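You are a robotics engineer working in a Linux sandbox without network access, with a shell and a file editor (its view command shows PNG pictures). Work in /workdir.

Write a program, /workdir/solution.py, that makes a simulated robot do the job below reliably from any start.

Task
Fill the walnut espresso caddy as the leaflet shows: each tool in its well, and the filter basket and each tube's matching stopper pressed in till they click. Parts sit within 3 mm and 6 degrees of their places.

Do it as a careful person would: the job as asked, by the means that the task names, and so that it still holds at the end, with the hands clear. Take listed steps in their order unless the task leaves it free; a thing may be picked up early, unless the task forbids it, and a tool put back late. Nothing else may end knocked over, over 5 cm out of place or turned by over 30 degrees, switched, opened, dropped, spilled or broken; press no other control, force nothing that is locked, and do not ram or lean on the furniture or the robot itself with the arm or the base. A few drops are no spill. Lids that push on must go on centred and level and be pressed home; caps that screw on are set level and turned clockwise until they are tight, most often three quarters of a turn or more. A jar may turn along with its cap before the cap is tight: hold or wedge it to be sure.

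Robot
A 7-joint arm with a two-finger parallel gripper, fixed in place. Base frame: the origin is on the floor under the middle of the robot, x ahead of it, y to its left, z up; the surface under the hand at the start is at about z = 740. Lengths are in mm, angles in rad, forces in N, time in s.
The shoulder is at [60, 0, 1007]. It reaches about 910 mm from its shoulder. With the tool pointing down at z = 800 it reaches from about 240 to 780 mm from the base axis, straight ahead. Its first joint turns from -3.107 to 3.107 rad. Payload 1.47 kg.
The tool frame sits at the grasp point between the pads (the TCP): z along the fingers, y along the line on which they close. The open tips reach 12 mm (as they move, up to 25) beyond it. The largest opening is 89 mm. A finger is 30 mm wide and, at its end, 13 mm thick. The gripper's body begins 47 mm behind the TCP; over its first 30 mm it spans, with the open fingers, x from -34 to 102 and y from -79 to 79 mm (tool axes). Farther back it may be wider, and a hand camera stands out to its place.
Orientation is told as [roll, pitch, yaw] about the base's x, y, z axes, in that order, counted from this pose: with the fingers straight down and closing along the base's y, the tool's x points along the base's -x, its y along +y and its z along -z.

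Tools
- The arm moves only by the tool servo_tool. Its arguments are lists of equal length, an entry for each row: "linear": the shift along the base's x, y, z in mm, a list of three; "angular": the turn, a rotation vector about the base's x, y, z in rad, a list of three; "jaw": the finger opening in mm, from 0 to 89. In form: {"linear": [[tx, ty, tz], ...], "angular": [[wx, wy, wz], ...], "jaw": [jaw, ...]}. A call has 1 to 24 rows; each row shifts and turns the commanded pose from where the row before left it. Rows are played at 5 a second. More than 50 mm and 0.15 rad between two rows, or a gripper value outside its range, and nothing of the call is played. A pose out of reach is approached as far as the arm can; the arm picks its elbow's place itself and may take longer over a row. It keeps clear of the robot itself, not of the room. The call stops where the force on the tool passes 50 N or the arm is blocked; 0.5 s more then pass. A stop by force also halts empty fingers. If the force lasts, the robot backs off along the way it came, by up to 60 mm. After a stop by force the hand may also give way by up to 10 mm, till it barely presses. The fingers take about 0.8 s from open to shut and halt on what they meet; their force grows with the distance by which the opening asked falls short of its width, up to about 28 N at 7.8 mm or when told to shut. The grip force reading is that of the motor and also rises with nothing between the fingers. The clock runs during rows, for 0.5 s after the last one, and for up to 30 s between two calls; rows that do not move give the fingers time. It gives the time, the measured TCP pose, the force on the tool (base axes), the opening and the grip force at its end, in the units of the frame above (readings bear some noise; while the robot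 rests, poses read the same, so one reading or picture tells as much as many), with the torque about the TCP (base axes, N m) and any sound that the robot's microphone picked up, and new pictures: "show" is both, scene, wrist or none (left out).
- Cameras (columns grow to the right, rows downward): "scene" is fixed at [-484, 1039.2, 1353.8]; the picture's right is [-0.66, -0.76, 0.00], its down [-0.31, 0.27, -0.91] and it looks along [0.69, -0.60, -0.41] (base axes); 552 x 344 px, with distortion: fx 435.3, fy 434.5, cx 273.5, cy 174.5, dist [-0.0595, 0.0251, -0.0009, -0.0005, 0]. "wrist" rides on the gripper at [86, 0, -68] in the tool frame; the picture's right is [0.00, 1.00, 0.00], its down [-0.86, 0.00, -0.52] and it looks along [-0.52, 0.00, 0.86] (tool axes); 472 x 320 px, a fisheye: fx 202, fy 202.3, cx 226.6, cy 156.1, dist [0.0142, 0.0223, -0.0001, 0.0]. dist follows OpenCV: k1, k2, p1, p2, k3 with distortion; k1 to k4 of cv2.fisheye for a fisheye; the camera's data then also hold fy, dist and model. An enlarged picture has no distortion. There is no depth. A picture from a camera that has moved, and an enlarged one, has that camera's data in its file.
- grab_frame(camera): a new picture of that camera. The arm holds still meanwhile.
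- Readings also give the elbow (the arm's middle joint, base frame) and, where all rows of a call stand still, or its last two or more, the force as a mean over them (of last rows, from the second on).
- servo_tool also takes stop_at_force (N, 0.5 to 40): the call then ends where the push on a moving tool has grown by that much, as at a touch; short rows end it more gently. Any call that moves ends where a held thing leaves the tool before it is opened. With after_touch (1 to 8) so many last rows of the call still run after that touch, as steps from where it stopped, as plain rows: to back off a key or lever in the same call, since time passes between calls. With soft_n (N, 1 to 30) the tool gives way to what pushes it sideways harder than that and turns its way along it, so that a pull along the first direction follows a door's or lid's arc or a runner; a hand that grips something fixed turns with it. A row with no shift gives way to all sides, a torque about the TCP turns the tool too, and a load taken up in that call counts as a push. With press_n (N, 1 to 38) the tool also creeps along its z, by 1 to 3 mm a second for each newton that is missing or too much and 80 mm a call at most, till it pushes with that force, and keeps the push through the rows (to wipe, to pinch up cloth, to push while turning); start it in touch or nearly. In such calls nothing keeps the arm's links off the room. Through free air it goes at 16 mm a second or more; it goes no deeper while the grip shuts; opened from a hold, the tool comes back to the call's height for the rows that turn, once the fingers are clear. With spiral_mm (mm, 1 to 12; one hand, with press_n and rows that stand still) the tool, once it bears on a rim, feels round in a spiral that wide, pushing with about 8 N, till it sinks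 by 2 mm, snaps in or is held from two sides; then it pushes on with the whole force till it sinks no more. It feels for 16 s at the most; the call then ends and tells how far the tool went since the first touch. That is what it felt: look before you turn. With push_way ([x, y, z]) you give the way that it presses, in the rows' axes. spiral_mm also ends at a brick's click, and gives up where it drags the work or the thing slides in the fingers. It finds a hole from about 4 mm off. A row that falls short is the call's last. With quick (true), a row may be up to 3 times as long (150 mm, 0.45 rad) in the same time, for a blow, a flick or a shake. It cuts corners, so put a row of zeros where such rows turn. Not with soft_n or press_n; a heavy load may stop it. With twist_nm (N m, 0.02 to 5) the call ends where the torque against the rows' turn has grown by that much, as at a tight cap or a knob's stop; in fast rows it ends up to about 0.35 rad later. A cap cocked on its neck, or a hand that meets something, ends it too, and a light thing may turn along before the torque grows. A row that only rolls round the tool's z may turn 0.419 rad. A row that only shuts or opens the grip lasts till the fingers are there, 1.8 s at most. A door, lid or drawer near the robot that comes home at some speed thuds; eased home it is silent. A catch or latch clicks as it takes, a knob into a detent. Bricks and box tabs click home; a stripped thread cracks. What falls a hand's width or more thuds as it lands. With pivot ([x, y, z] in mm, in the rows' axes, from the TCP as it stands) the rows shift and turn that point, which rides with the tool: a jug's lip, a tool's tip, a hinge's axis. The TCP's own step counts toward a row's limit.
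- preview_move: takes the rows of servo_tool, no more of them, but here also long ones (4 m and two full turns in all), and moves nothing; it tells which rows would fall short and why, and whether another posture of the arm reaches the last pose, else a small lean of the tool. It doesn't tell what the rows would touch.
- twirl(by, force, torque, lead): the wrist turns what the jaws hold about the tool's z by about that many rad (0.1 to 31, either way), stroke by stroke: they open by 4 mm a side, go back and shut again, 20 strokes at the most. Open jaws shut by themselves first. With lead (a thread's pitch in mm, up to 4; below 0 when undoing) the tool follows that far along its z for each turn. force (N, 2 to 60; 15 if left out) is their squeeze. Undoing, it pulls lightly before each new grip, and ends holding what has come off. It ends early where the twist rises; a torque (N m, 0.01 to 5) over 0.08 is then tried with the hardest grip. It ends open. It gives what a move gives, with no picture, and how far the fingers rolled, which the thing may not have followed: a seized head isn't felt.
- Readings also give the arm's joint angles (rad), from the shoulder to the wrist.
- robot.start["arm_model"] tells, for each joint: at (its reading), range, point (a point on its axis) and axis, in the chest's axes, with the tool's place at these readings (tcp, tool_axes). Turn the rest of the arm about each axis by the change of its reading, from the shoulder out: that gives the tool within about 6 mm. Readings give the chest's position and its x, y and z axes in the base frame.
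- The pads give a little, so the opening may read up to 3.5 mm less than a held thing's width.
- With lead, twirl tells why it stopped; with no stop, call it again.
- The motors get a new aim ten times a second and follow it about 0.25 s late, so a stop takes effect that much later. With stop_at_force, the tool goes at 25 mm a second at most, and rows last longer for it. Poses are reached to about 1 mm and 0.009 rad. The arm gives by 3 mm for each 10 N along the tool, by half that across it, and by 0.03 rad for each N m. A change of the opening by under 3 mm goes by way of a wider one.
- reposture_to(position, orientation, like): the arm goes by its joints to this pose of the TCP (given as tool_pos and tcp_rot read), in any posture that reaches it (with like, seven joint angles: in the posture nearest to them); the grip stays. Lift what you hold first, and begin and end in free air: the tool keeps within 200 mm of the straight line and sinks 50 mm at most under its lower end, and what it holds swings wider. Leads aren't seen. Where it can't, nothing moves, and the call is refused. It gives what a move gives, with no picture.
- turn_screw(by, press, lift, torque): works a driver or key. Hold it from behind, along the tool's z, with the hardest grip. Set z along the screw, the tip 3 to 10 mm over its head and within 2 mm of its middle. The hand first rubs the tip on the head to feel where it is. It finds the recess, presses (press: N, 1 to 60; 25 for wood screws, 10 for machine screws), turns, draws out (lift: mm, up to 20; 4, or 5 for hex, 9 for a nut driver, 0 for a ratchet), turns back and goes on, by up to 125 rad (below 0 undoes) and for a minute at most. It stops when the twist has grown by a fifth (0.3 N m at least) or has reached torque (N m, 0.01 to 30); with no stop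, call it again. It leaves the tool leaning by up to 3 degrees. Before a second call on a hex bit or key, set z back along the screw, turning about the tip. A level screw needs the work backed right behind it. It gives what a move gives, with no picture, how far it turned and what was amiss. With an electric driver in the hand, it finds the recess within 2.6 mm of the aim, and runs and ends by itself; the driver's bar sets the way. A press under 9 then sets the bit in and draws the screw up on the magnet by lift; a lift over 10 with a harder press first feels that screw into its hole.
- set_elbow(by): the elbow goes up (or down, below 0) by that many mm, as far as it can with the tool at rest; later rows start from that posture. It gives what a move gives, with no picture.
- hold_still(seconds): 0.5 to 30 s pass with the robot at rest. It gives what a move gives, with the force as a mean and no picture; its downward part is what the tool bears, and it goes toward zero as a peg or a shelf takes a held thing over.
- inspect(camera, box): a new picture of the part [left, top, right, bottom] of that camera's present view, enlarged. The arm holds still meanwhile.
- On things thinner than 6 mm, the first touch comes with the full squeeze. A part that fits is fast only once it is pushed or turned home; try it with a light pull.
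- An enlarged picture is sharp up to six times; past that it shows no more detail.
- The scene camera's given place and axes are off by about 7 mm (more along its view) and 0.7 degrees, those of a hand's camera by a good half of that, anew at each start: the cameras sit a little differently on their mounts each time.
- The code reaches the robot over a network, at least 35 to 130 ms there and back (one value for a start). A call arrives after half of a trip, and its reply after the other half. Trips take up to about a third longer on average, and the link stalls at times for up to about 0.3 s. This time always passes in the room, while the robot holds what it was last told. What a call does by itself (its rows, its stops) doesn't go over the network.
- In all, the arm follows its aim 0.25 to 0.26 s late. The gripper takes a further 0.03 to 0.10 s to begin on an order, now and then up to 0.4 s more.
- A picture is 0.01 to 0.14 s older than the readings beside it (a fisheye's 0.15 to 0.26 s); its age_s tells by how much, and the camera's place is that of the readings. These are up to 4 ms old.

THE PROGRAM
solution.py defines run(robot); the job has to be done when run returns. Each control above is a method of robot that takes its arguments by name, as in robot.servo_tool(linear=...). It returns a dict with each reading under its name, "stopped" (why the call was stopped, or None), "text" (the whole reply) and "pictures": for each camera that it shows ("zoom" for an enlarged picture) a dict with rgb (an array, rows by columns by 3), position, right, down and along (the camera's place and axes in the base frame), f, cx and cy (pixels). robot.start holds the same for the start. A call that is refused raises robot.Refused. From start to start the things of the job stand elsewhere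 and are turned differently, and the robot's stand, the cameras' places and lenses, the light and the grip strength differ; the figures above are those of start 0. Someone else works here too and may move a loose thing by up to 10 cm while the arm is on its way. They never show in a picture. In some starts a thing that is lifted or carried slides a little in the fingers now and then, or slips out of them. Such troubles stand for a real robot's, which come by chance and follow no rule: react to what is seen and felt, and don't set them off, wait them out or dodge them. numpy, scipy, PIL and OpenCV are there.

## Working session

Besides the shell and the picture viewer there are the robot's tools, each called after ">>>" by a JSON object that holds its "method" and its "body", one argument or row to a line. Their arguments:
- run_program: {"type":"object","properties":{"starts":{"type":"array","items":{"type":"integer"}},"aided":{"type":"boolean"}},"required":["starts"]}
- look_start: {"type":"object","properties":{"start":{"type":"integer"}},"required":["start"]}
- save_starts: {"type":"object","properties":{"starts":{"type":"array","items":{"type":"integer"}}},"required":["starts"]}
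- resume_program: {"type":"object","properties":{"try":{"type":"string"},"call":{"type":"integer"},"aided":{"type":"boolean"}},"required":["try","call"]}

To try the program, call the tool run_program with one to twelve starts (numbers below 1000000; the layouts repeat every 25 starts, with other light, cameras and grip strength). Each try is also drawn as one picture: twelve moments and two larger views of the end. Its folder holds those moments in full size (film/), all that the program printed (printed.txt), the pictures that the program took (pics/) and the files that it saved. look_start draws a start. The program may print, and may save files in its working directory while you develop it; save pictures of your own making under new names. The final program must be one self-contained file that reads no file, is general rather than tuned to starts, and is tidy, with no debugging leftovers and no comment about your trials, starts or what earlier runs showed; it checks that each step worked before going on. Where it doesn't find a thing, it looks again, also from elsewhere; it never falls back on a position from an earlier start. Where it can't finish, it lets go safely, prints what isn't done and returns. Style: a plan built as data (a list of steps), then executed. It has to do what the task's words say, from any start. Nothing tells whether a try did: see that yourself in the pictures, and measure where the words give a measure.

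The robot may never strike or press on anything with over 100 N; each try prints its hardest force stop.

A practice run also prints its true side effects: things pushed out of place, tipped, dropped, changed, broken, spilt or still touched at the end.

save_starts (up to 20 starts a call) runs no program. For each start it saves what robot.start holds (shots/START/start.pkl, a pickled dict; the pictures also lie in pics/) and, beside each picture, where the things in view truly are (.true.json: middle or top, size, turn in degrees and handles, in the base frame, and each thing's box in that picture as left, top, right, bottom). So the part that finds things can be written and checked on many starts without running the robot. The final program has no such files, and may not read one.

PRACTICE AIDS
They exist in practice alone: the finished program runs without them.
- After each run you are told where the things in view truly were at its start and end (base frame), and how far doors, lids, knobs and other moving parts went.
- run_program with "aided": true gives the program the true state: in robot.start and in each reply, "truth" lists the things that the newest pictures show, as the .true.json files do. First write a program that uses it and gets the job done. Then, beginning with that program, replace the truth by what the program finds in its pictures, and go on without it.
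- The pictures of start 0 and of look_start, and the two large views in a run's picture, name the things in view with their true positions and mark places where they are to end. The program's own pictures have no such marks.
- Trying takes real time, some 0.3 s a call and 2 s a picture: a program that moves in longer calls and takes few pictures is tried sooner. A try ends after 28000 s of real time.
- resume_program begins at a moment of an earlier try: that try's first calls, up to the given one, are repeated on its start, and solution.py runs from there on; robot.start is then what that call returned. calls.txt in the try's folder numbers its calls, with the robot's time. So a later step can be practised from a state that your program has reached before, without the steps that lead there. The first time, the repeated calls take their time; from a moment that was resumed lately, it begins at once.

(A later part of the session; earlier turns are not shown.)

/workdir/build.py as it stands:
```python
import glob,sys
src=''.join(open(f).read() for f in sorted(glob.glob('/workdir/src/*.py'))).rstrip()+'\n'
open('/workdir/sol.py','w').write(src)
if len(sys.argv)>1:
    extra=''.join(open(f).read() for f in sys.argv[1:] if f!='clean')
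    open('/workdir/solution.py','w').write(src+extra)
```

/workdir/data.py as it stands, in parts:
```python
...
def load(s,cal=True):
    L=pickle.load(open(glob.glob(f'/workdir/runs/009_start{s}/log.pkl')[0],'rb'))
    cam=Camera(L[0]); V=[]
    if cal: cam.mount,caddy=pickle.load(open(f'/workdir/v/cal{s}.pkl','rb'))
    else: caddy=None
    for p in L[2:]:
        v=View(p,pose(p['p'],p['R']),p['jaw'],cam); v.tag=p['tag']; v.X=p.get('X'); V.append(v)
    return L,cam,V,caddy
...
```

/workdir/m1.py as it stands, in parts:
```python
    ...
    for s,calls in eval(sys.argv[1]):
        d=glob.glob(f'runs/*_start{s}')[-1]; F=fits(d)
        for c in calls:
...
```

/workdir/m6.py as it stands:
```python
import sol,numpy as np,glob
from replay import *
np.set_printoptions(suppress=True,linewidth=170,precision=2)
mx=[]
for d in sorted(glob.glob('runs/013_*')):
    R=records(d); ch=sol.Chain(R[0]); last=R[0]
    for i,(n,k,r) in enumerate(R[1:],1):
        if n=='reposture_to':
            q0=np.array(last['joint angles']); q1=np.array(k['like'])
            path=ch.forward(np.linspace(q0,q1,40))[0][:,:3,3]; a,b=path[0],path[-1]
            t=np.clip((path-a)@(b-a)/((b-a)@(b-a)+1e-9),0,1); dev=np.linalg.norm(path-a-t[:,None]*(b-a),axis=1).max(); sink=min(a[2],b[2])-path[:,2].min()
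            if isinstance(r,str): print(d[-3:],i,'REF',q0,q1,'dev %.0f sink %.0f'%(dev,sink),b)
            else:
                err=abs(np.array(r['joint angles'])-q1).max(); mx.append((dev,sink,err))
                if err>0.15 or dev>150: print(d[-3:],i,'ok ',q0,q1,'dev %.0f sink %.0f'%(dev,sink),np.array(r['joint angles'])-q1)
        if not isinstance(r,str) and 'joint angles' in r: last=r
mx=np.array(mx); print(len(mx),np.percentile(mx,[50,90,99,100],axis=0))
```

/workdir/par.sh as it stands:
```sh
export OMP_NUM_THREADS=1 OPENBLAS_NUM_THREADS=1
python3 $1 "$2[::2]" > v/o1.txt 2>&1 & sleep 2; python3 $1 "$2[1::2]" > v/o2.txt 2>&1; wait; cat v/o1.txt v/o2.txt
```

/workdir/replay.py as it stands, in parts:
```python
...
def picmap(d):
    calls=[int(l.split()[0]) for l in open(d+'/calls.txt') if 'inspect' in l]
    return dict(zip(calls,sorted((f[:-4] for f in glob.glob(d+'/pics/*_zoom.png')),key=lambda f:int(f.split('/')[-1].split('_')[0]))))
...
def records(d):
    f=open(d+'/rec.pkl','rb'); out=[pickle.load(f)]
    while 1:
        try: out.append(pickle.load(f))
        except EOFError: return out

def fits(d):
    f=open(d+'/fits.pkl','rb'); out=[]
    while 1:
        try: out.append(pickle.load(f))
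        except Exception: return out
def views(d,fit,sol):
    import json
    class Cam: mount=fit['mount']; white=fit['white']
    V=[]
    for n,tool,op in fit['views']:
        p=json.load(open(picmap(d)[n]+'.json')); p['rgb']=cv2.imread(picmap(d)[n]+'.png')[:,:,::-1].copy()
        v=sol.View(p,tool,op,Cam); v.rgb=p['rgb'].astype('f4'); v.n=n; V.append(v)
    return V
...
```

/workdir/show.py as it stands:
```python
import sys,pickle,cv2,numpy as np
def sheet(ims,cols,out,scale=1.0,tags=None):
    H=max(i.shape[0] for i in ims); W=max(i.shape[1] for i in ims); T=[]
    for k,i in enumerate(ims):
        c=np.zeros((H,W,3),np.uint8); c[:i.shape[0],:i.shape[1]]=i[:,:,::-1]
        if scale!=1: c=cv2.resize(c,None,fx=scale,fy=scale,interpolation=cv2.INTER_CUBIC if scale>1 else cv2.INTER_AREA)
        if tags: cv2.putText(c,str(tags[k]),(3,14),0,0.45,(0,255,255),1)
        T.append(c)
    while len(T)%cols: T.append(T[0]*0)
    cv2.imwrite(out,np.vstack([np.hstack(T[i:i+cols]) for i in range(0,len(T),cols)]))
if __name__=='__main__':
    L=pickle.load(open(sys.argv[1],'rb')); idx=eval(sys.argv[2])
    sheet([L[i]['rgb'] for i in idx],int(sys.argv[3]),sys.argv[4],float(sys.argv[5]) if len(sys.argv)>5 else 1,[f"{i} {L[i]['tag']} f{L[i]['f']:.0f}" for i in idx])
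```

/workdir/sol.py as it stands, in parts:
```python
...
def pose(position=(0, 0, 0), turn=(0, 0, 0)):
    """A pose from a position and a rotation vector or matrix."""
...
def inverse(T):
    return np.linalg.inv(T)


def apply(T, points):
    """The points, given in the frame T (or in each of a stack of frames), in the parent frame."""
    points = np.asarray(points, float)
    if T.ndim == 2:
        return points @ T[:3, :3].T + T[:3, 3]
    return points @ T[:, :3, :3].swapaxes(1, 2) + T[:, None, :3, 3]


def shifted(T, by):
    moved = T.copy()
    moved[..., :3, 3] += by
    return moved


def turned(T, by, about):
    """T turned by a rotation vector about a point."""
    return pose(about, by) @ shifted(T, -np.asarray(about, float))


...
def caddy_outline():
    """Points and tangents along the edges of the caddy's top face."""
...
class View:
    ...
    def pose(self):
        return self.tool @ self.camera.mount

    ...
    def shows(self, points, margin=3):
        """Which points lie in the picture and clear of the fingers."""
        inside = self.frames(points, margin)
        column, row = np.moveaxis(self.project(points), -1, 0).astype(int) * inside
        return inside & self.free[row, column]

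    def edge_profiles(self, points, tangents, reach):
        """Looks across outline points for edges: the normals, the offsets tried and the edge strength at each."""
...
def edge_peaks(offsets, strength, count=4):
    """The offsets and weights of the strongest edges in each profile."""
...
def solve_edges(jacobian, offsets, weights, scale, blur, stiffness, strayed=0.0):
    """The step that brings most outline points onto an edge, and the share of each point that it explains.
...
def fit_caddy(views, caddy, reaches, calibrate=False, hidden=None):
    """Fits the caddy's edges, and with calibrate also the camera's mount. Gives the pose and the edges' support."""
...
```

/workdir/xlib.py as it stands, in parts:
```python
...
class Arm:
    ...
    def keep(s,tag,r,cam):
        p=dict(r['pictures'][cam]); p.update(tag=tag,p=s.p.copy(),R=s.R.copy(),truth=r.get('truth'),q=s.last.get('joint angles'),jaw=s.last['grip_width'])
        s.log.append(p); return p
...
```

View /workdir/v/a.png

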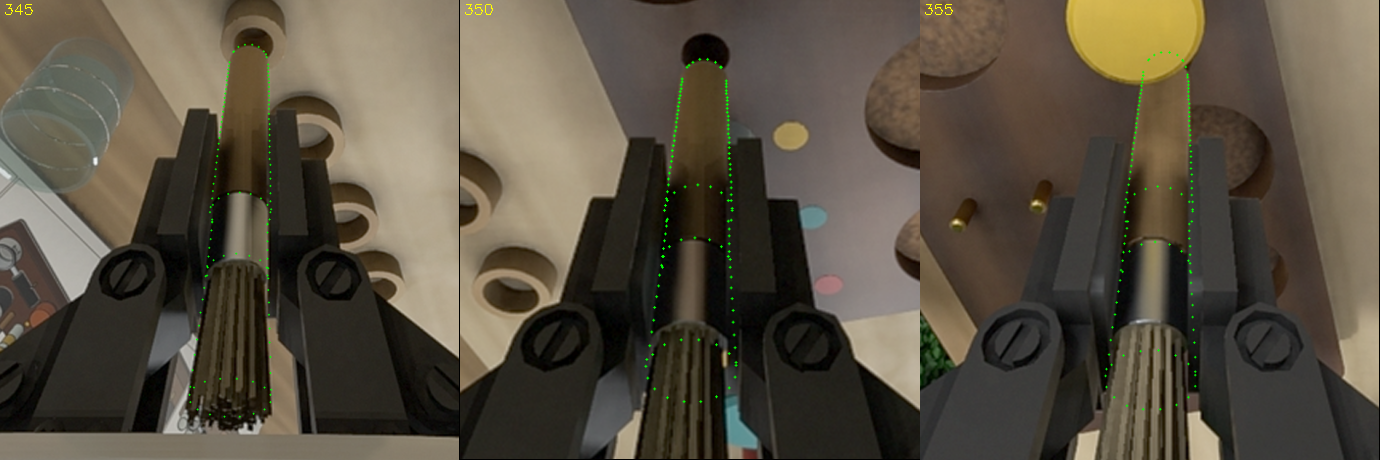

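```bash
cd /workdir; cat > m8.py <<'E'
import re,glob,sys,numpy as np
for d in sorted(glob.glob(f'runs/{sys.argv[1]}_*')):
    name=''; seq=[]
    def flush(end):
        global seq
        if seq and (any(b for b,_ in seq) or end[0]): print(d[-3:],name,' ; '.join(t for _,t in seq),'=>',end[1])
        seq=[]
    for l in open(d+'/trace.txt'):
        w=l.split(); v=lambda s:[np.array(x.split(),float) for x in re.findall(r'\[([-\d. e]+)\]',s)]
        if len(w)<4: continue
        if w[3]=='recheck' and not seq: name=' '.join(w[4:6])
        if w[3]=='held':
            a,b=v(l); seq.append((np.linalg.norm(a)>2.2 or np.linalg.norm(b)>2.5,'%s %s%s x%.1f z%.1f r%.0f'%(w[0],w[4],w[5],a[0],a[2],b[1])))
        if w[3]=='SPIRAL': seq.append((False,'SP'))
        if w[3]=='insert': a=v(l)[0]; flush((abs(a[2])>2.5 and 'basket' not in name or np.hypot(*a[:2])>2.2,'%s %s'%(w[4],a)))
        if w[3]=='TROUBLE': flush((True,' '.join(w[4:9])))
        if w[3]=='release': flush((False,'down'))
E
python3 m8.py 013 | cut -c1-230
```

```text
201 brush 1 345 c0.68e0.76 x-0.1 z0.5 r0 ; 350 c0.42e0.65 x-0.6 z12.5 r-7 ; 355 c0.15e0.56 x0.6 z-0.6 r2 => True [ 1.1 -1.  11.7]
201 brush 1 401 c0.20e0.43 x14.9 z19.5 r33 ; 406 c0.24e0.62 x-4.8 z12.0 r3 ; 411 c0.40e0.47 x-4.0 z11.6 r-2 ; 416 c0.46e0.48 x-5.4 z10.9 r-2 ; 421 c0.31e0.41 x-0.0 z0.0 r0 => down
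201 portafilter 1 720 c-0.35e0.51 x-1.3 z1.5 r-0 => it is not seen between
201 portafilter 1 725 c-0.59e0.46 x-1.1 z1.3 r-0 => it is not seen between
202 yellow tube 187 c0.46e0.71 x0.9 z-2.1 r-0 ; 192 c0.49e0.67 x0.1 z0.0 r0 ; SP => True [-2.2 -2.9  1.3]
203 yellow tube 210 c0.51e0.73 x0.7 z-3.1 r-1 ; 215 c0.62e0.77 x-0.2 z0.3 r0 => True [0.4 0.6 0.8]
203 brush 1 455 c0.64e0.73 x0.0 z14.6 r-9 ; 460 c0.39e0.56 x0.1 z-0.9 r2 => True [ 0.7 -0.3 11. ]
203 inner glass 597 c0.84e0.73 x0.3 z-2.3 r-0 ; 602 c0.81e0.65 x0.1 z-0.0 r-2 => down
203 inner glass 652 c0.81e0.73 x0.8 z-1.0 r-0 ; 657 c0.46e0.68 x0.9 z-0.9 r-0 => True [ 0.1 -0.7  7.1]
203 tamper 1 738 c0.57e0.62 x1.8 z-1.5 r-0 ; 743 c0.33e0.66 x0.1 z-0.1 r0 ; SP => True [-0.3 -0.  -0.1]
206 teal tube 141 c0.43e0.78 x0.3 z12.5 r0 ; 146 c0.69e0.83 x-0.2 z0.2 r0 => True [0.2 0.3 0.8]
206 cup 1 352 c0.67e0.85 x-0.6 z-0.1 r-0 ; 357 c0.41e0.55 x0.3 z6.5 r-0 ; 362 c0.45e0.55 x-0.4 z0.5 r0 => True [0.4 0.4 0.4]
206 outer glass 468 c0.64e0.77 x0.2 z-0.6 r-0 ; 473 c0.62e0.61 x0.8 z3.9 r-0 ; SP => True [ 0.2 -0.8  1. ]
206 leveller 1 557 c0.79e0.63 x0.6 z0.8 r0 ; 562 c0.51e0.63 x-0.1 z2.9 r-2 => True [-0.1  0.8  1.3]
208 leveller 1 522 c0.90e0.69 x0.0 z0.4 r-0 ; 527 c0.27e0.59 x0.5 z-0.3 r1 => True [0.4 0.2 6.2]
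209 cup 1 436 c0.69e0.87 x1.0 z-1.4 r-0 ; 441 c0.35e0.52 x0.9 z5.5 r1 ; 446 c0.51e0.71 x-1.4 z1.9 r-0 => True [-0.3 -0.3  3.1]
209 inner glass 539 c0.94e0.74 x0.5 z-0.4 r-0 ; 544 c0.36e0.71 x1.1 z0.7 r0 => True [-0.1  0.3  8.1]
209 tamper 1 620 c0.35e0.61 x-0.2 z-0.0 r-0 => the held thing left the
209 tamper 1 651 c0.41e0.63 x-0.3 z-0.1 r0 => the held thing left the
209 portafilter 1 757 c0.56e0.61 x-0.2 z1.1 r-0 ; 762 c0.36e0.53 x-0.2 z2.1 r-1 => the robot refused: it found
212 inner glass 469 c0.42e0.69 x0.3 z-0.8 r-0 ; 474 c0.30e0.57 x1.0 z-1.1 r-0 => True [ 0.1 -0.3  7.9]
212 outer glass 568 c0.71e0.72 x0.9 z-1.0 r-1 ; 573 c0.67e0.55 x0.8 z-0.7 r0 => True [0.5 0.  7.4]
213 red tube 101 c0.30e0.75 x0.3 z-2.5 r-0 ; 106 c0.77e0.70 x-0.4 z0.6 r1 ; SP => True [-2.2  2.  -0.5]
213 red stopper 228 c0.93e0.82 x-0.5 z-0.6 r-2 ; 233 c0.74e0.64 x-0.8 z2.1 r-0 => True [ 0.8  0.7 -0.5]
216 red tube 93 c0.45e0.72 x0.9 z-2.7 r-0 ; 98 c0.59e0.59 x0.2 z4.3 r1 ; 103 c0.55e0.69 x0.2 z-0.3 r-0 => True [ 0.1 -0.   1.1]
216 brush 1 415 c0.61e0.66 x-0.3 z12.7 r-7 ; 420 c0.59e0.57 x0.2 z-0.6 r-1 => True [-0.6 -0.7 11.6]
216 brush 1 458 c0.10e0.63 x1.2 z-0.3 r2 => there is no place to
216 inner glass 606 c0.87e0.65 x1.0 z-1.1 r-1 ; 611 c0.20e0.60 x-1.2 z2.2 r2 => True [ 0.3  0.3 -1.4]
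216 outer glass 706 c0.85e0.70 x0.9 z-2.2 r-1 ; 711 c0.42e0.63 x1.0 z-0.8 r0 => True [-0.2 -1.1  7.3]
216 tamper 1 750 c0.81e0.59 x1.8 z-1.0 r0 => the robot refused: it found
216 tamper 1 778 c0.82e0.65 x1.8 z-1.8 r0 ; 783 c0.19e0.58 x0.2 z-0.4 r-0 => down
216 leveller 1 848 c0.80e0.59 x1.2 z-0.6 r0 ; 853 c0.22e0.43 x-10.4 z4.0 r-82 ; 858 c0.98e0.33 x1.3 z1.1 r1 => down
216 portafilter 1 982 c0.58e0.48 x0.8 z0.2 r-0 ; 987 c0.36e0.37 x1.2 z5.8 r5 ; 992 c0.25e0.40 x3.7 z-16.0 r45 => there is no place to
218 inner glass 473 c0.97e0.71 x0.3 z-0.2 r-0 ; 478 c0.19e0.64 x1.0 z-1.2 r-0 => True [0.  0.  8.1]
218 leveller 1 603 c0.94e0.65 x-1.2 z2.1 r-1 ; 608 c0.85e0.56 x-0.7 z0.6 r-0 => True [ 0.6  1.3 -0.8]
219 brush 1 441 c0.68e0.74 x0.0 z0.8 r-0 ; 446 c0.54e0.49 x-1.0 z1.5 r-21 => the arm fell short
219 brush 1 455 c0.04e0.39 x3.4 z-1.5 r45 ; 460 c0.16e0.49 x8.2 z23.0 r-25 ; 465 c0.26e0.44 x-0.1 z-2.6 r1 => down
219 inner glass 587 c0.94e0.70 x-0.1 z-0.7 r0 ; 592 c0.27e0.58 x1.0 z-1.1 r0 => True [ 0.7 -0.4  8.5]
219 outer glass 630 c0.90e0.69 x-0.1 z1.2 r-0 ; 635 c0.70e0.60 x0.8 z-0.8 r-0 => True [ 0.5 -0.4  7.2]
219 portafilter 1 752 c-0.24e0.58 x0.4 z1.5 r1 ; 757 c0.06e0.49 x-0.3 z-2.2 r-2 ; 762 c0.08e0.52 x0.1 z0.0 r0 => the robot refused: it found
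```

```bash
cd /workdir; python3 -c "
import json;d=json.load(open('shots/3/pics/000_wrist.true.json'));print(str(d)[:700])"; t(){ awk -v a=$2 -v b=$3 '$1>=a && $1<=b' runs/013_start$1/trace.txt | cut -c1-5,16-150; echo; }; grep "red tube\|TROUB" runs/013_start206/trace.txt | cut -c1-5,16-150 | head -12;  grep "red tube\|TROUB" runs/013_start208/trace.txt | cut -c1-5,16-150 | head -12; t 202 690 722; grep "teal stopper\|scenery" runs/013_start212/trace.txt | cut -c1-5,16-150 | head -7
```

```text
{'time_s': 0.0, 'things': [{'name': 'yellow bean tube', 'centre': [521.0, 539.0, 752.0], 'size': [25.0, 25.0, 85.0], 'yaw': -45.0, 'tilt': 90, 'foot_top_z': [738.0, 767.0], 'box': [418, 116, 433, 148]}, {'name': 'red bean tube', 'centre': [664.0, 161.0, 794.0], 'size': [25.0, 25.0, 85.0], 'yaw': -51.0, 'tilt': 0, 'foot_top_z': [752.0, 837.0], 'box': [275, 182, 299, 221]}, {'name': 'teal bean tube', 'centre': [348.0, 464.0, 794.0], 'size': [25.0, 25.0, 85.0], 'yaw': -174.0, 'tilt': 0, 'foot_top_z': [752.0, 837.0], 'box': [422, 41, 460, 75]}, {'name': 'basket brush', 'centre': [660.0, 243.0, 806.0], 'size': [14.0, 14.0, 108.0], 'yaw': -45.0, 'tilt': 0, 'foot_top_z': [752.0, 860.0], 'box': [314
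  51   seek red tube 12 [-524.8 -172.   -27.3] t50.6 c0.16 e0.00 | next 8 c0.15 e0.00
  51   seek red tube 12 [-524.8 -172.   -27.3] t50.6 c0.16 e0.00 | next 8 c0.15 e0.00
  87   seek red tube 12 [-486.9 -139.5  -15.9] t99.4 c0.15 e0.08 | next 10 c0.07 e0.09
  87   seek red tube 12 [-479.9 -139.1  -34.2] t54.0 c0.19 e0.07 | next 63 c0.15 e0.08
 123   seek red tube 12 [ 506.2 -185.7  -33.1] t45.9 c0.00 e0.00 | next 21 c0.00 e0.00
 123   seek red tube 12 [ 506.2 -185.7  -33.1] t45.9 c0.00 e0.00 | next 21 c0.00 e0.00
 123 TROUBLE it is not to be seen
 209 TROUBLE the red tube is not in place
 209 TROUBLE it is not in its seat
 395 TROUBLE it is no longer where it was
 723   seek red tube 12 [-117.7 -112.7  -41.7] t0.3 c0.26 e0.61 | next 126 c0.07 e0.44
 731   seek red tube 2 [-118.  -113.1  -41.6] t0.1 c0.46 e0.80 | next 85 c-0.04 e0.65
  51   seek red tube 12 [-520.9 -173.2   -8.4] t106.0 c0.13 e0.00 | next 8 c0.12 e0.00
  59   seek red tube 12 [-520.9 -173.2   -8.4] t106.0 c0.13 e0.00 | next 8 c0.12 e0.00
  95   seek red tube 12 [-516.6 -174.5  -28.5] t32.5 c0.16 e0.00 | next 8 c0.16 e0.00
  95   seek red tube 12 [-490.  -160.1    7.6] t142.5 c0.11 e0.25 | next 8 c0.11 e0.25
 131   seek red tube 12 [ 421.  -197.8  -36.4] t25.7 c0.00 e0.00 | next 38 c0.00 e0.00
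 131   seek red tube 12 [ 421.  -197.8  -36.4] t25.7 c0.00 e0.00 | next 38 c0.00 e0.00
 131 TROUBLE it is not to be seen
 216 TROUBLE the red tube is not in place
 216 TROUBLE it is not in its seat
 687   seek red tube 12 [-223.5  -70.9  -29.3] t0.8 c0.25 e0.46 | next 8 c0.04 e0.44
 695   seek red tube 2 [-222.9  -69.2  -29.9] t0.1 c0.41 e0.72 | next 9 c0.02 e0.54
 703   seek red tube 2 [-222.9  -69.4  -30.1] t0.0 c0.41 e0.73 | next 9 c0.03 e0.54
 693    caddy 2 [0.3 0.1 0.3] yaw -0.30 sup 0.54
 693   recheck basket 2 c0.08 e0.53 [0.8 0.1 1.3] t0.9
 693 SEATED basket
 696    HEARD snap
 704    STOP servo_tool stopped in row 5: the held thing left the tool; the commanded pose is now the measured one
 711    STOP servo_tool stopped in row 6: the held thing left the tool; the commanded pose is now the measured one
 712 TROUBLE it did not click

  51 scenery [array([-190.2,  302.6]), array([232.5, 365.6])]
  51   seek teal stopper 12 [-403.2  230.3  -40.6] t11.1 c0.85 e0.47 | next 10 c0.85 e0.47
 260   seek teal stopper 2 [-400.7  228.4  -41.7] t0.1 c0.97 e0.74 | next 6 c0.92 e0.45
 265   recheck teal stopper 1 c-0.99 e0.03 [ 0.3  0.2 -0.7] t1.7
 274   seek teal stopper 2 [-414.7  169.8  -38. ] t24.9 c0.00 e0.00 | next 17 c0.00 e0.00
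 274   seek teal stopper 2 [-430.5  296.4  -41.7] t6.2 c0.97 e0.67 | next 7 c0.93 e0.55
 282   seek teal stopper 2 [-429.4  295.   -41.8] t0.4 c0.98 e0.74 | next 12 c0.87 e0.44
```

```bash
cd /workdir; t(){ awk -v a=$2 -v b=$3 '$1>=a && $1<=b' runs/013_start$1/trace.txt | cut -c1-5,16-130; echo; }; t 206 51 51 | grep -i "red\|level\|scen"; t 208 51 59 | grep -i "red\|level\|scen"; t 219 420 470; sed -n 694,698p runs/013_start202/calls.txt | cut -c1-100; python3 - <<'E'
from replay import *
R=records('runs/013_start202')
for i in range(693,700):
    if 'tool_pos' in R[i][2]: print(i,R[i][0],R[i][2]['tool_pos'],R[i][2]['wrist_force'],R[i][2]['grip_width'],R[i][2].get('heard'))
R=records('runs/013_start219')
for i in range(446,453):
    if 'tool_pos' in R[i][2]: print(i,R[i][0],R[i][2]['tool_pos'],R[i][2]['tcp_rot'],R[i][2]['wrist_force'],R[i][2]['joint angles'],R[i][2].get('heard'))
E
```

```text
  51 scenery [array([-256.9,  298.2]), array([231.1, 368.2])]
  51   seek leveller 12 [-290.6   47.   -28.6] t2.5 c0.89 e0.57 | next 5 c0.92 e0.52
  51   seek red tube 12 [-524.8 -172.   -27.3] t50.6 c0.16 e0.00 | next 8 c0.15 e0.00
  51   seek red stopper 12 [-87.8 212.6 -28.8] t1.0 c0.98 e0.67 | next 25 c0.93 e0.44
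  51   seek red tube 12 [-524.8 -172.   -27.3] t50.6 c0.16 e0.00 | next 8 c0.15 e0.00
  51 scenery [array([-210.2,  322.3]), array([227. , 371.2])]
  51   seek leveller 12 [-262.6   78.5  -29.6] t2.1 c0.87 e0.46 | next 45 c0.53 e0.36
  51   seek red tube 12 [-520.9 -173.2   -8.4] t106.0 c0.13 e0.00 | next 8 c0.12 e0.00
  51   seek red stopper 12 [-229.6  216.9  -31. ] t2.5 c0.71 e0.53 | next 26 c0.74 e0.36
  59   seek red tube 12 [-520.9 -173.2   -8.4] t106.0 c0.13 e0.00 | next 8 c0.12 e0.00
 424    caddy 2 [-0.  -1.  -0.1] yaw 0.18 sup 0.74
 424   recheck yellow stopper 2 c0.24 e0.80 [-0.5  0.9  1.2] t0.3
 424 SEATED yellow stopper
 432   seek brush 2 [ 54.  168.6 -29.2] t0.1 c0.39 e0.70 | next 9 c0.22 e0.61
 432   plan b0 tilt 0 tight 0.2 [ 0.  0. 73.]
 436   recheck brush 1 c0.35 e0.60 [ 0.1 -0.4 -1.8] t1.1
 441    held c0.68 e0.74 dmid [ 0.  -0.1  0.8] drot [ 0.1 -0.1  0. ] w 13.8
 446    held c0.54 e0.49 dmid [-1.   0.1  1.5] drot [ -0.6 -20.8  -0.1] w 13.8
 449 TROUBLE the arm fell short
 451    HEARD pop
 455    held c0.04 e0.39 dmid [ 3.4 -0.5 -1.5] drot [ 1.  45.1 -0. ] w 13.8
 460    held c0.16 e0.49 dmid [ 8.2 -0.  23. ] drot [  0.6 -25.4  -0.1] w 13.8
 465    held c0.26 e0.44 dmid [-0.1  0.1 -2.6] drot [-0.   1.4  0. ] w 13.8
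 468   release [-317.   -11.   -29.6] t0.0

694 1108.9 s servo_tool
695 1110.4 s reposture_to
696 1112.0 s servo_tool
697 1116.0 s servo_tool
698 1117.8 s servo_tool
694 servo_tool [596.0, 90.0, 933.3] [-0.3, -0.2, 0.4] 45.6 None
695 reposture_to [596.8, 90.5, 901.9] [-0.5, -0.7, 0.0] 45.6 None
696 servo_tool [597.0, 89.7, 829.3] [0.5, 0.9, 0.3] 45.6 snap
697 servo_tool [598.0, 90.2, 828.0] [-2.9, -2.1, 12.7] 46.3 None
698 servo_tool [597.1, 90.9, 846.8] [0.9, 0.2, -0.1] 45.5 None
699 servo_tool [596.9, 91.1, 846.3] [0.0, 0.8, -0.1] 45.5 None
447 servo_tool [482.6, 309.2, 951.3] [-0.001, 0.002, -1.054] [-0.8, -0.6, -0.4] [0.562, 0.192, 0.075, 1.85, -0.014, 1.1, -1.445] None
448 reposture_to [486.5, 304.3, 950.9] [-0.011, 0.361, -1.066] [1.1, 0.2, 0.6] [0.407, 0.204, 0.077, 1.864, 0.384, 1.124, -1.772] None
449 servo_tool [493.2, 295.3, 873.5] [-0.005, 0.356, -1.074] [5.1, -11.1, 4.1] [0.393, 0.302, 0.084, 1.962, 0.415, 0.935, -1.852] None
450 hold_still [493.1, 295.4, 873.0] [-0.005, 0.354, -1.075] [6.0, -11.0, 3.3] [0.394, 0.302, 0.084, 1.963, 0.414, 0.934, -1.852] None
451 servo_tool [486.2, 303.7, 948.5] [-0.01, 0.363, -1.065] [-1.0, 0.5, 0.2] [0.389, 0.204, 0.094, 1.873, 0.384, 1.115, -1.775] pop
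452 reposture_to [424.1, 492.8, 948.0] [-0.012, 0.363, -1.051] [-0.4, -0.2, -0.8] [0.74, 0.424, 0.098, 1.592, 0.358, 1.054, -1.433] None
```

```bash
cd /workdir; python3 m1.py "[(216,[848,853,858,982,987,992]),(201,[401,406,720]),(219,[446]),(206,[141,357])]" 4
```

```text
Traceback (most recent call last):
  File "/workdir/m1.py", line 23, in <module>
    f=fs[0]; v=[v for v in views(d,f,sol) if v.n==c][0]
                           ~~~~~^^^^^^^^^
  File "/workdir/replay.py", line 40, in views
    p=json.load(open(picmap(d)[n]+'.json')); p['rgb']=cv2.imread(picmap(d)[n]+'.png')[:,:,::-1].copy()
                     ~~~~~~~~~^^^
KeyError: 848
```

View /workdir/v/a.png

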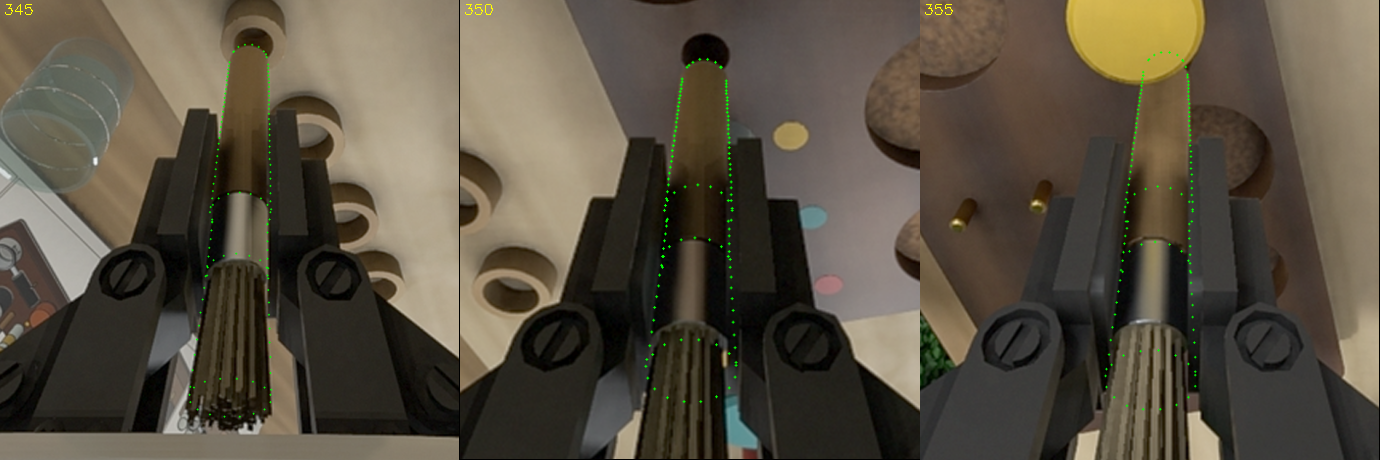

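```bash
cd /workdir; python3 - <<'E'
s=open('replay.py').read()
s=s.replace("calls=[int(l.split()[0]) for l in open(d+'/calls.txt') if 'inspect' in l]","calls=[i for i,r in enumerate(records(d)) if i and r[0]=='inspect']")
open('replay.py','w').write(s)
E
python3 m1.py "[(216,[848,853,858,982,987,992]),(201,[401,406,720]),(219,[446]),(206,[141,357])]" 4
```

```text
(no output)
```

View /workdir/v/a.png

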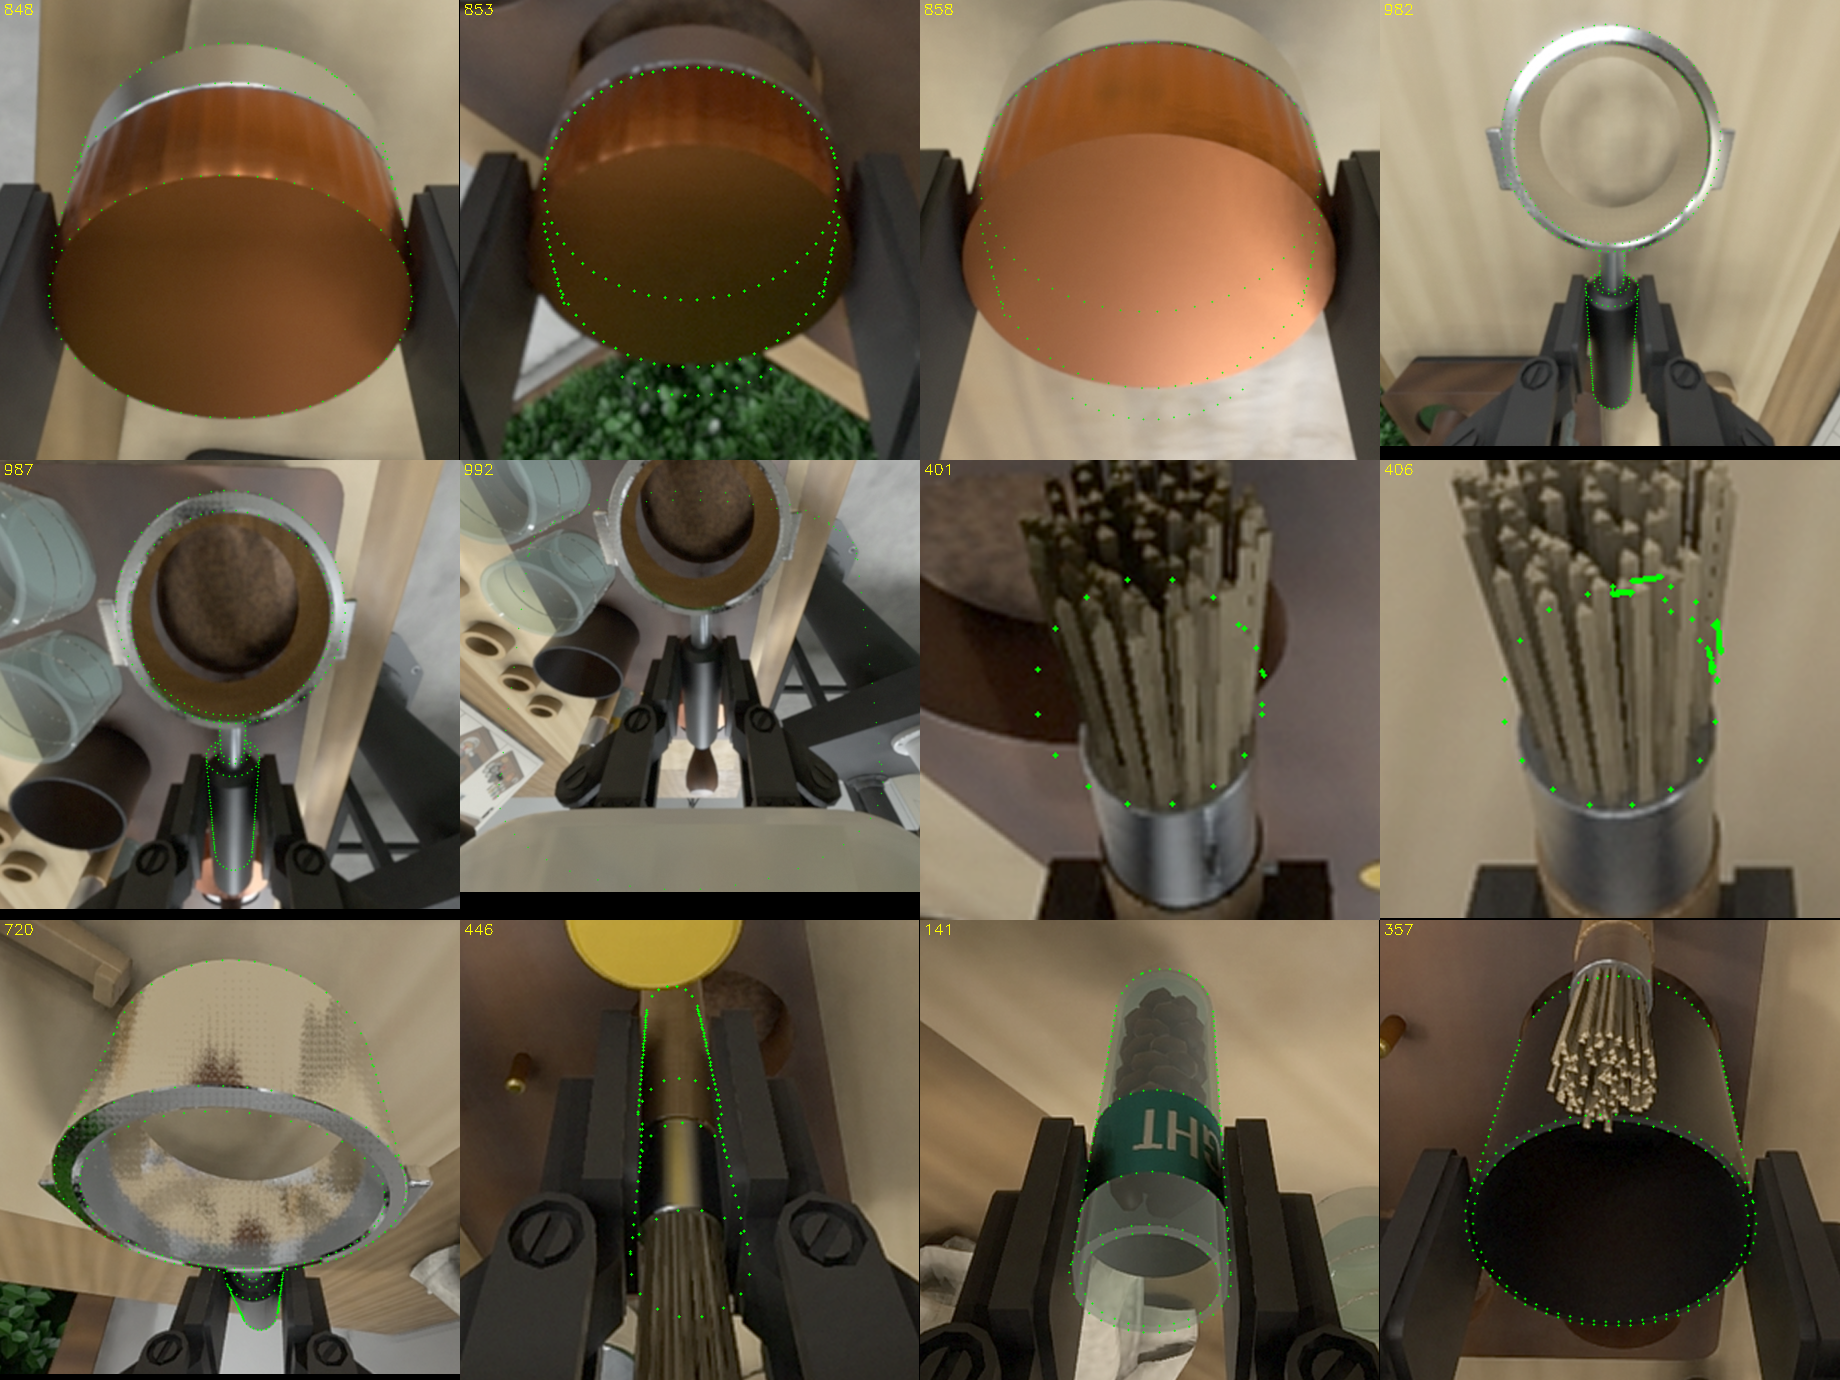

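```bash
cd /workdir
cat > m9.py <<'E'
import sys,sol,numpy as np
from sol import *
from replay import *
np.set_printoptions(suppress=True,linewidth=170,precision=2)
def bundle(V,caddy,reaches,focal):
    outline,directions=caddy_outline(); cam=V[0].camera; fs=0
    for reach in reaches:
        rows=[]
        for v in V:
            P,Tn=apply(caddy,outline),directions@caddy[:3,:3].T; keep=v.shows(P,8); P=P[keep]
            if keep.sum()<20: continue
            n,o,s,px=v.edge_profiles(P,Tn[keep],reach); ax=v.pose[:3,:3]; r=P-v.eye; lat=r-np.outer(r@ax[:,2],ax[:,2])
            J=np.c_[n,np.cross(P-caddy[:3,3],n)[:,2],-n@ax,-np.cross(r,n)@ax,(n*lat).sum(1),np.cross(P-caddy[:3,3],n)[:,:2]]
            rows.append((J,*edge_peaks(o,s),np.full(len(P),px)))
        st,ex=solve_edges(*map(np.concatenate,zip(*rows)),reach/5,np.r_[.01,.01,1,100,[.1]*3,[1e4]*3,1e3 if focal&1 else 1e14,[1e3 if focal&2 else 1e14]*2])
        caddy=shifted(turned(caddy,[st[11],st[12],st[3]],caddy[:3,3]),st[:3]); cam.mount=cam.mount@pose(st[4:7],st[7:10]); fs+=st[10]
        for v in V: v.focal*=1+st[10]
    return caddy,fs,ex.mean()
for s in eval(sys.argv[1]):
    d=glob.glob(f'runs/*_start{s}')[-1]; F=fits(d); R=records(d)
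    C=[f for f in F if f['kind']=='caddy']; sv=[f for f in F if f['kind']=='seek' and len(f['views'])==12][0]
    f=dict(C[0]); f['views']=C[0]['views']+sv['views']+[v for c in C[1:9] for v in c['views']]
    zs=[c['T'][2,3] for c in C]
    print(s,'z0 %.1f range %.1f..%.1f'%(zs[0],min(zs),max(zs)))
    for mode,sel in ((0,slice(4)),(0,slice(16)),(0,slice(None)),(1,slice(None)),(3,slice(None))):
        V=views(d,f,sol); cam=V[0].camera; m0=cam.mount=f['mount'].copy()
        c,fs,ex=bundle(V[sel],C[0]['T'],(3,2,1.5,1.2),mode)
        off=[]
        for v in V[16:]:
            c1,su=fit_caddy([v],c,(3,2,1.2)); off.append(np.r_[(inverse(c)@c1)[:3,3],v.focal>450])
        off=np.array(off); h=off[:,3]>0
        print('   ',mode,len(V[sel]),'z %.1f f%+.4f tilt'%(c[2,3],fs),np.degrees(c[2,:2]),'mount',cam.mount[:3,3],'hover mean',off[h,:3].mean(0),'rms',np.sqrt((off[h,:3]**2).mean(0)),'wide rms',np.sqrt((off[~h,:3]**2).mean(0)))
E
python3 build.py; bash par.sh m9.py "[209,216,202,213]"
```

```text
/workdir/m9.py:32: RuntimeWarning: Mean of empty slice.
  print('   ',mode,len(V[sel]),'z %.1f f%+.4f tilt'%(c[2,3],fs),np.degrees(c[2,:2]),'mount',cam.mount[:3,3],'hover mean',off[h,:3].mean(0),'rms',np.sqrt((off[h,:3]**2).mean(0)),'wide rms',np.sqrt((off[~h,:3]**2).mean(0)))
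numpy/_core/_methods.py:136: RuntimeWarning: invalid value encountered in divide
  ret = um.true_divide(
209 z0 781.0 range 780.4..782.8
    0 4 z 781.0 f+0.0000 tilt [-0.  0.] mount [ 88.31  -0.15 -73.91] hover mean [nan nan nan] rms [nan nan nan] wide rms [0.53 1.51 0.39]
    0 16 z 780.8 f+0.0000 tilt [-0.  0.] mount [ 88.73  -0.45 -73.47] hover mean [nan nan nan] rms [nan nan nan] wide rms [0.39 0.16 0.2 ]
    0 28 z 781.0 f+0.0000 tilt [-0.  0.] mount [ 88.82  -0.32 -73.67] hover mean [nan nan nan] rms [nan nan nan] wide rms [0.31 0.16 0.21]
    1 28 z 781.0 f+0.0007 tilt [-0.  0.] mount [ 88.92  -0.31 -73.79] hover mean [nan nan nan] rms [nan nan nan] wide rms [0.31 0.16 0.2 ]
    3 28 z 781.1 f+0.0010 tilt [-0.12  0.26] mount [ 88.75  -0.26 -74.  ] hover mean [nan nan nan] rms [nan nan nan] wide rms [0.24 0.19 0.14]
202 z0 780.8 range 780.4..782.5
    0 4 z 780.8 f+0.0000 tilt [-0.  0.] mount [ 82.89   1.11 -70.06] hover mean [nan nan nan] rms [nan nan nan] wide rms [0.27 0.51 0.37]
    0 16 z 780.9 f-0.0000 tilt [-0.  0.] mount [ 82.64   0.35 -70.14] hover mean [nan nan nan] rms [nan nan nan] wide rms [0.29 0.29 0.34]
    0 28 z 781.0 f-0.0000 tilt [-0.  0.] mount [ 82.86   0.73 -70.08] hover mean [nan nan nan] rms [nan nan nan] wide rms [0.23 0.23 0.37]
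    1 28 z 781.0 f-0.0006 tilt [-0.  0.] mount [ 82.78   0.72 -69.97] hover mean [nan nan nan] rms [nan nan nan] wide rms [0.22 0.23 0.38]
    3 28 z 781.0 f-0.0002 tilt [-0.09  0.23] mount [ 82.68   0.74 -70.15] hover mean [nan nan nan] rms [nan nan nan] wide rms [0.18 0.25 0.38]
/workdir/m9.py:32: RuntimeWarning: Mean of empty slice.
  print('   ',mode,len(V[sel]),'z %.1f f%+.4f tilt'%(c[2,3],fs),np.degrees(c[2,:2]),'mount',cam.mount[:3,3],'hover mean',off[h,:3].mean(0),'rms',np.sqrt((off[h,:3]**2).mean(0)),'wide rms',np.sqrt((off[~h,:3]**2).mean(0)))
numpy/_core/_methods.py:136: RuntimeWarning: invalid value encountered in divide
  ret = um.true_divide(
216 z0 781.0 range 780.5..783.0
    0 4 z 781.0 f-0.0000 tilt [-0.  0.] mount [ 87.67   1.6  -62.69] hover mean [nan nan nan] rms [nan nan nan] wide rms [0.36 0.56 0.51]
    0 16 z 780.9 f-0.0000 tilt [-0.  0.] mount [ 87.12   0.61 -62.69] hover mean [nan nan nan] rms [nan nan nan] wide rms [0.29 0.32 0.43]
    0 28 z 781.1 f-0.0000 tilt [0. 0.] mount [ 87.22   0.92 -62.82] hover mean [nan nan nan] rms [nan nan nan] wide rms [0.22 0.3  0.48]
    1 28 z 781.1 f-0.0003 tilt [0. 0.] mount [ 87.19   0.91 -62.77] hover mean [nan nan nan] rms [nan nan nan] wide rms [0.22 0.3  0.49]
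    3 28 z 781.2 f-0.0013 tilt [-0.01  0.28] mount [ 86.98   0.9  -62.66] hover mean [nan nan nan] rms [nan nan nan] wide rms [0.2  0.3  0.47]
213 z0 780.7 range 780.3..781.8
    0 4 z 780.7 f+0.0000 tilt [-0.  0.] mount [ 92.27  -1.13 -72.58] hover mean [nan nan nan] rms [nan nan nan] wide rms [0.39 0.48 0.45]
    0 16 z 780.8 f+0.0000 tilt [-0.  0.] mount [ 91.84  -1.86 -72.48] hover mean [nan nan nan] rms [nan nan nan] wide rms [0.35 0.42 0.41]
    0 28 z 781.0 f+0.0000 tilt [-0.  0.] mount [ 92.02  -1.13 -72.53] hover mean [nan nan nan] rms [nan nan nan] wide rms [0.3  0.23 0.46]
    1 28 z 780.9 f+0.0014 tilt [-0.  0.] mount [ 92.22  -1.11 -72.78] hover mean [nan nan nan] rms [nan nan nan] wide rms [0.31 0.23 0.46]
    3 28 z 780.9 f+0.0015 tilt [-0.09  0.33] mount [ 92.06  -1.1  -72.87] hover mean [nan nan nan] rms [nan nan nan] wide rms [0.27 0.22 0.41]
```

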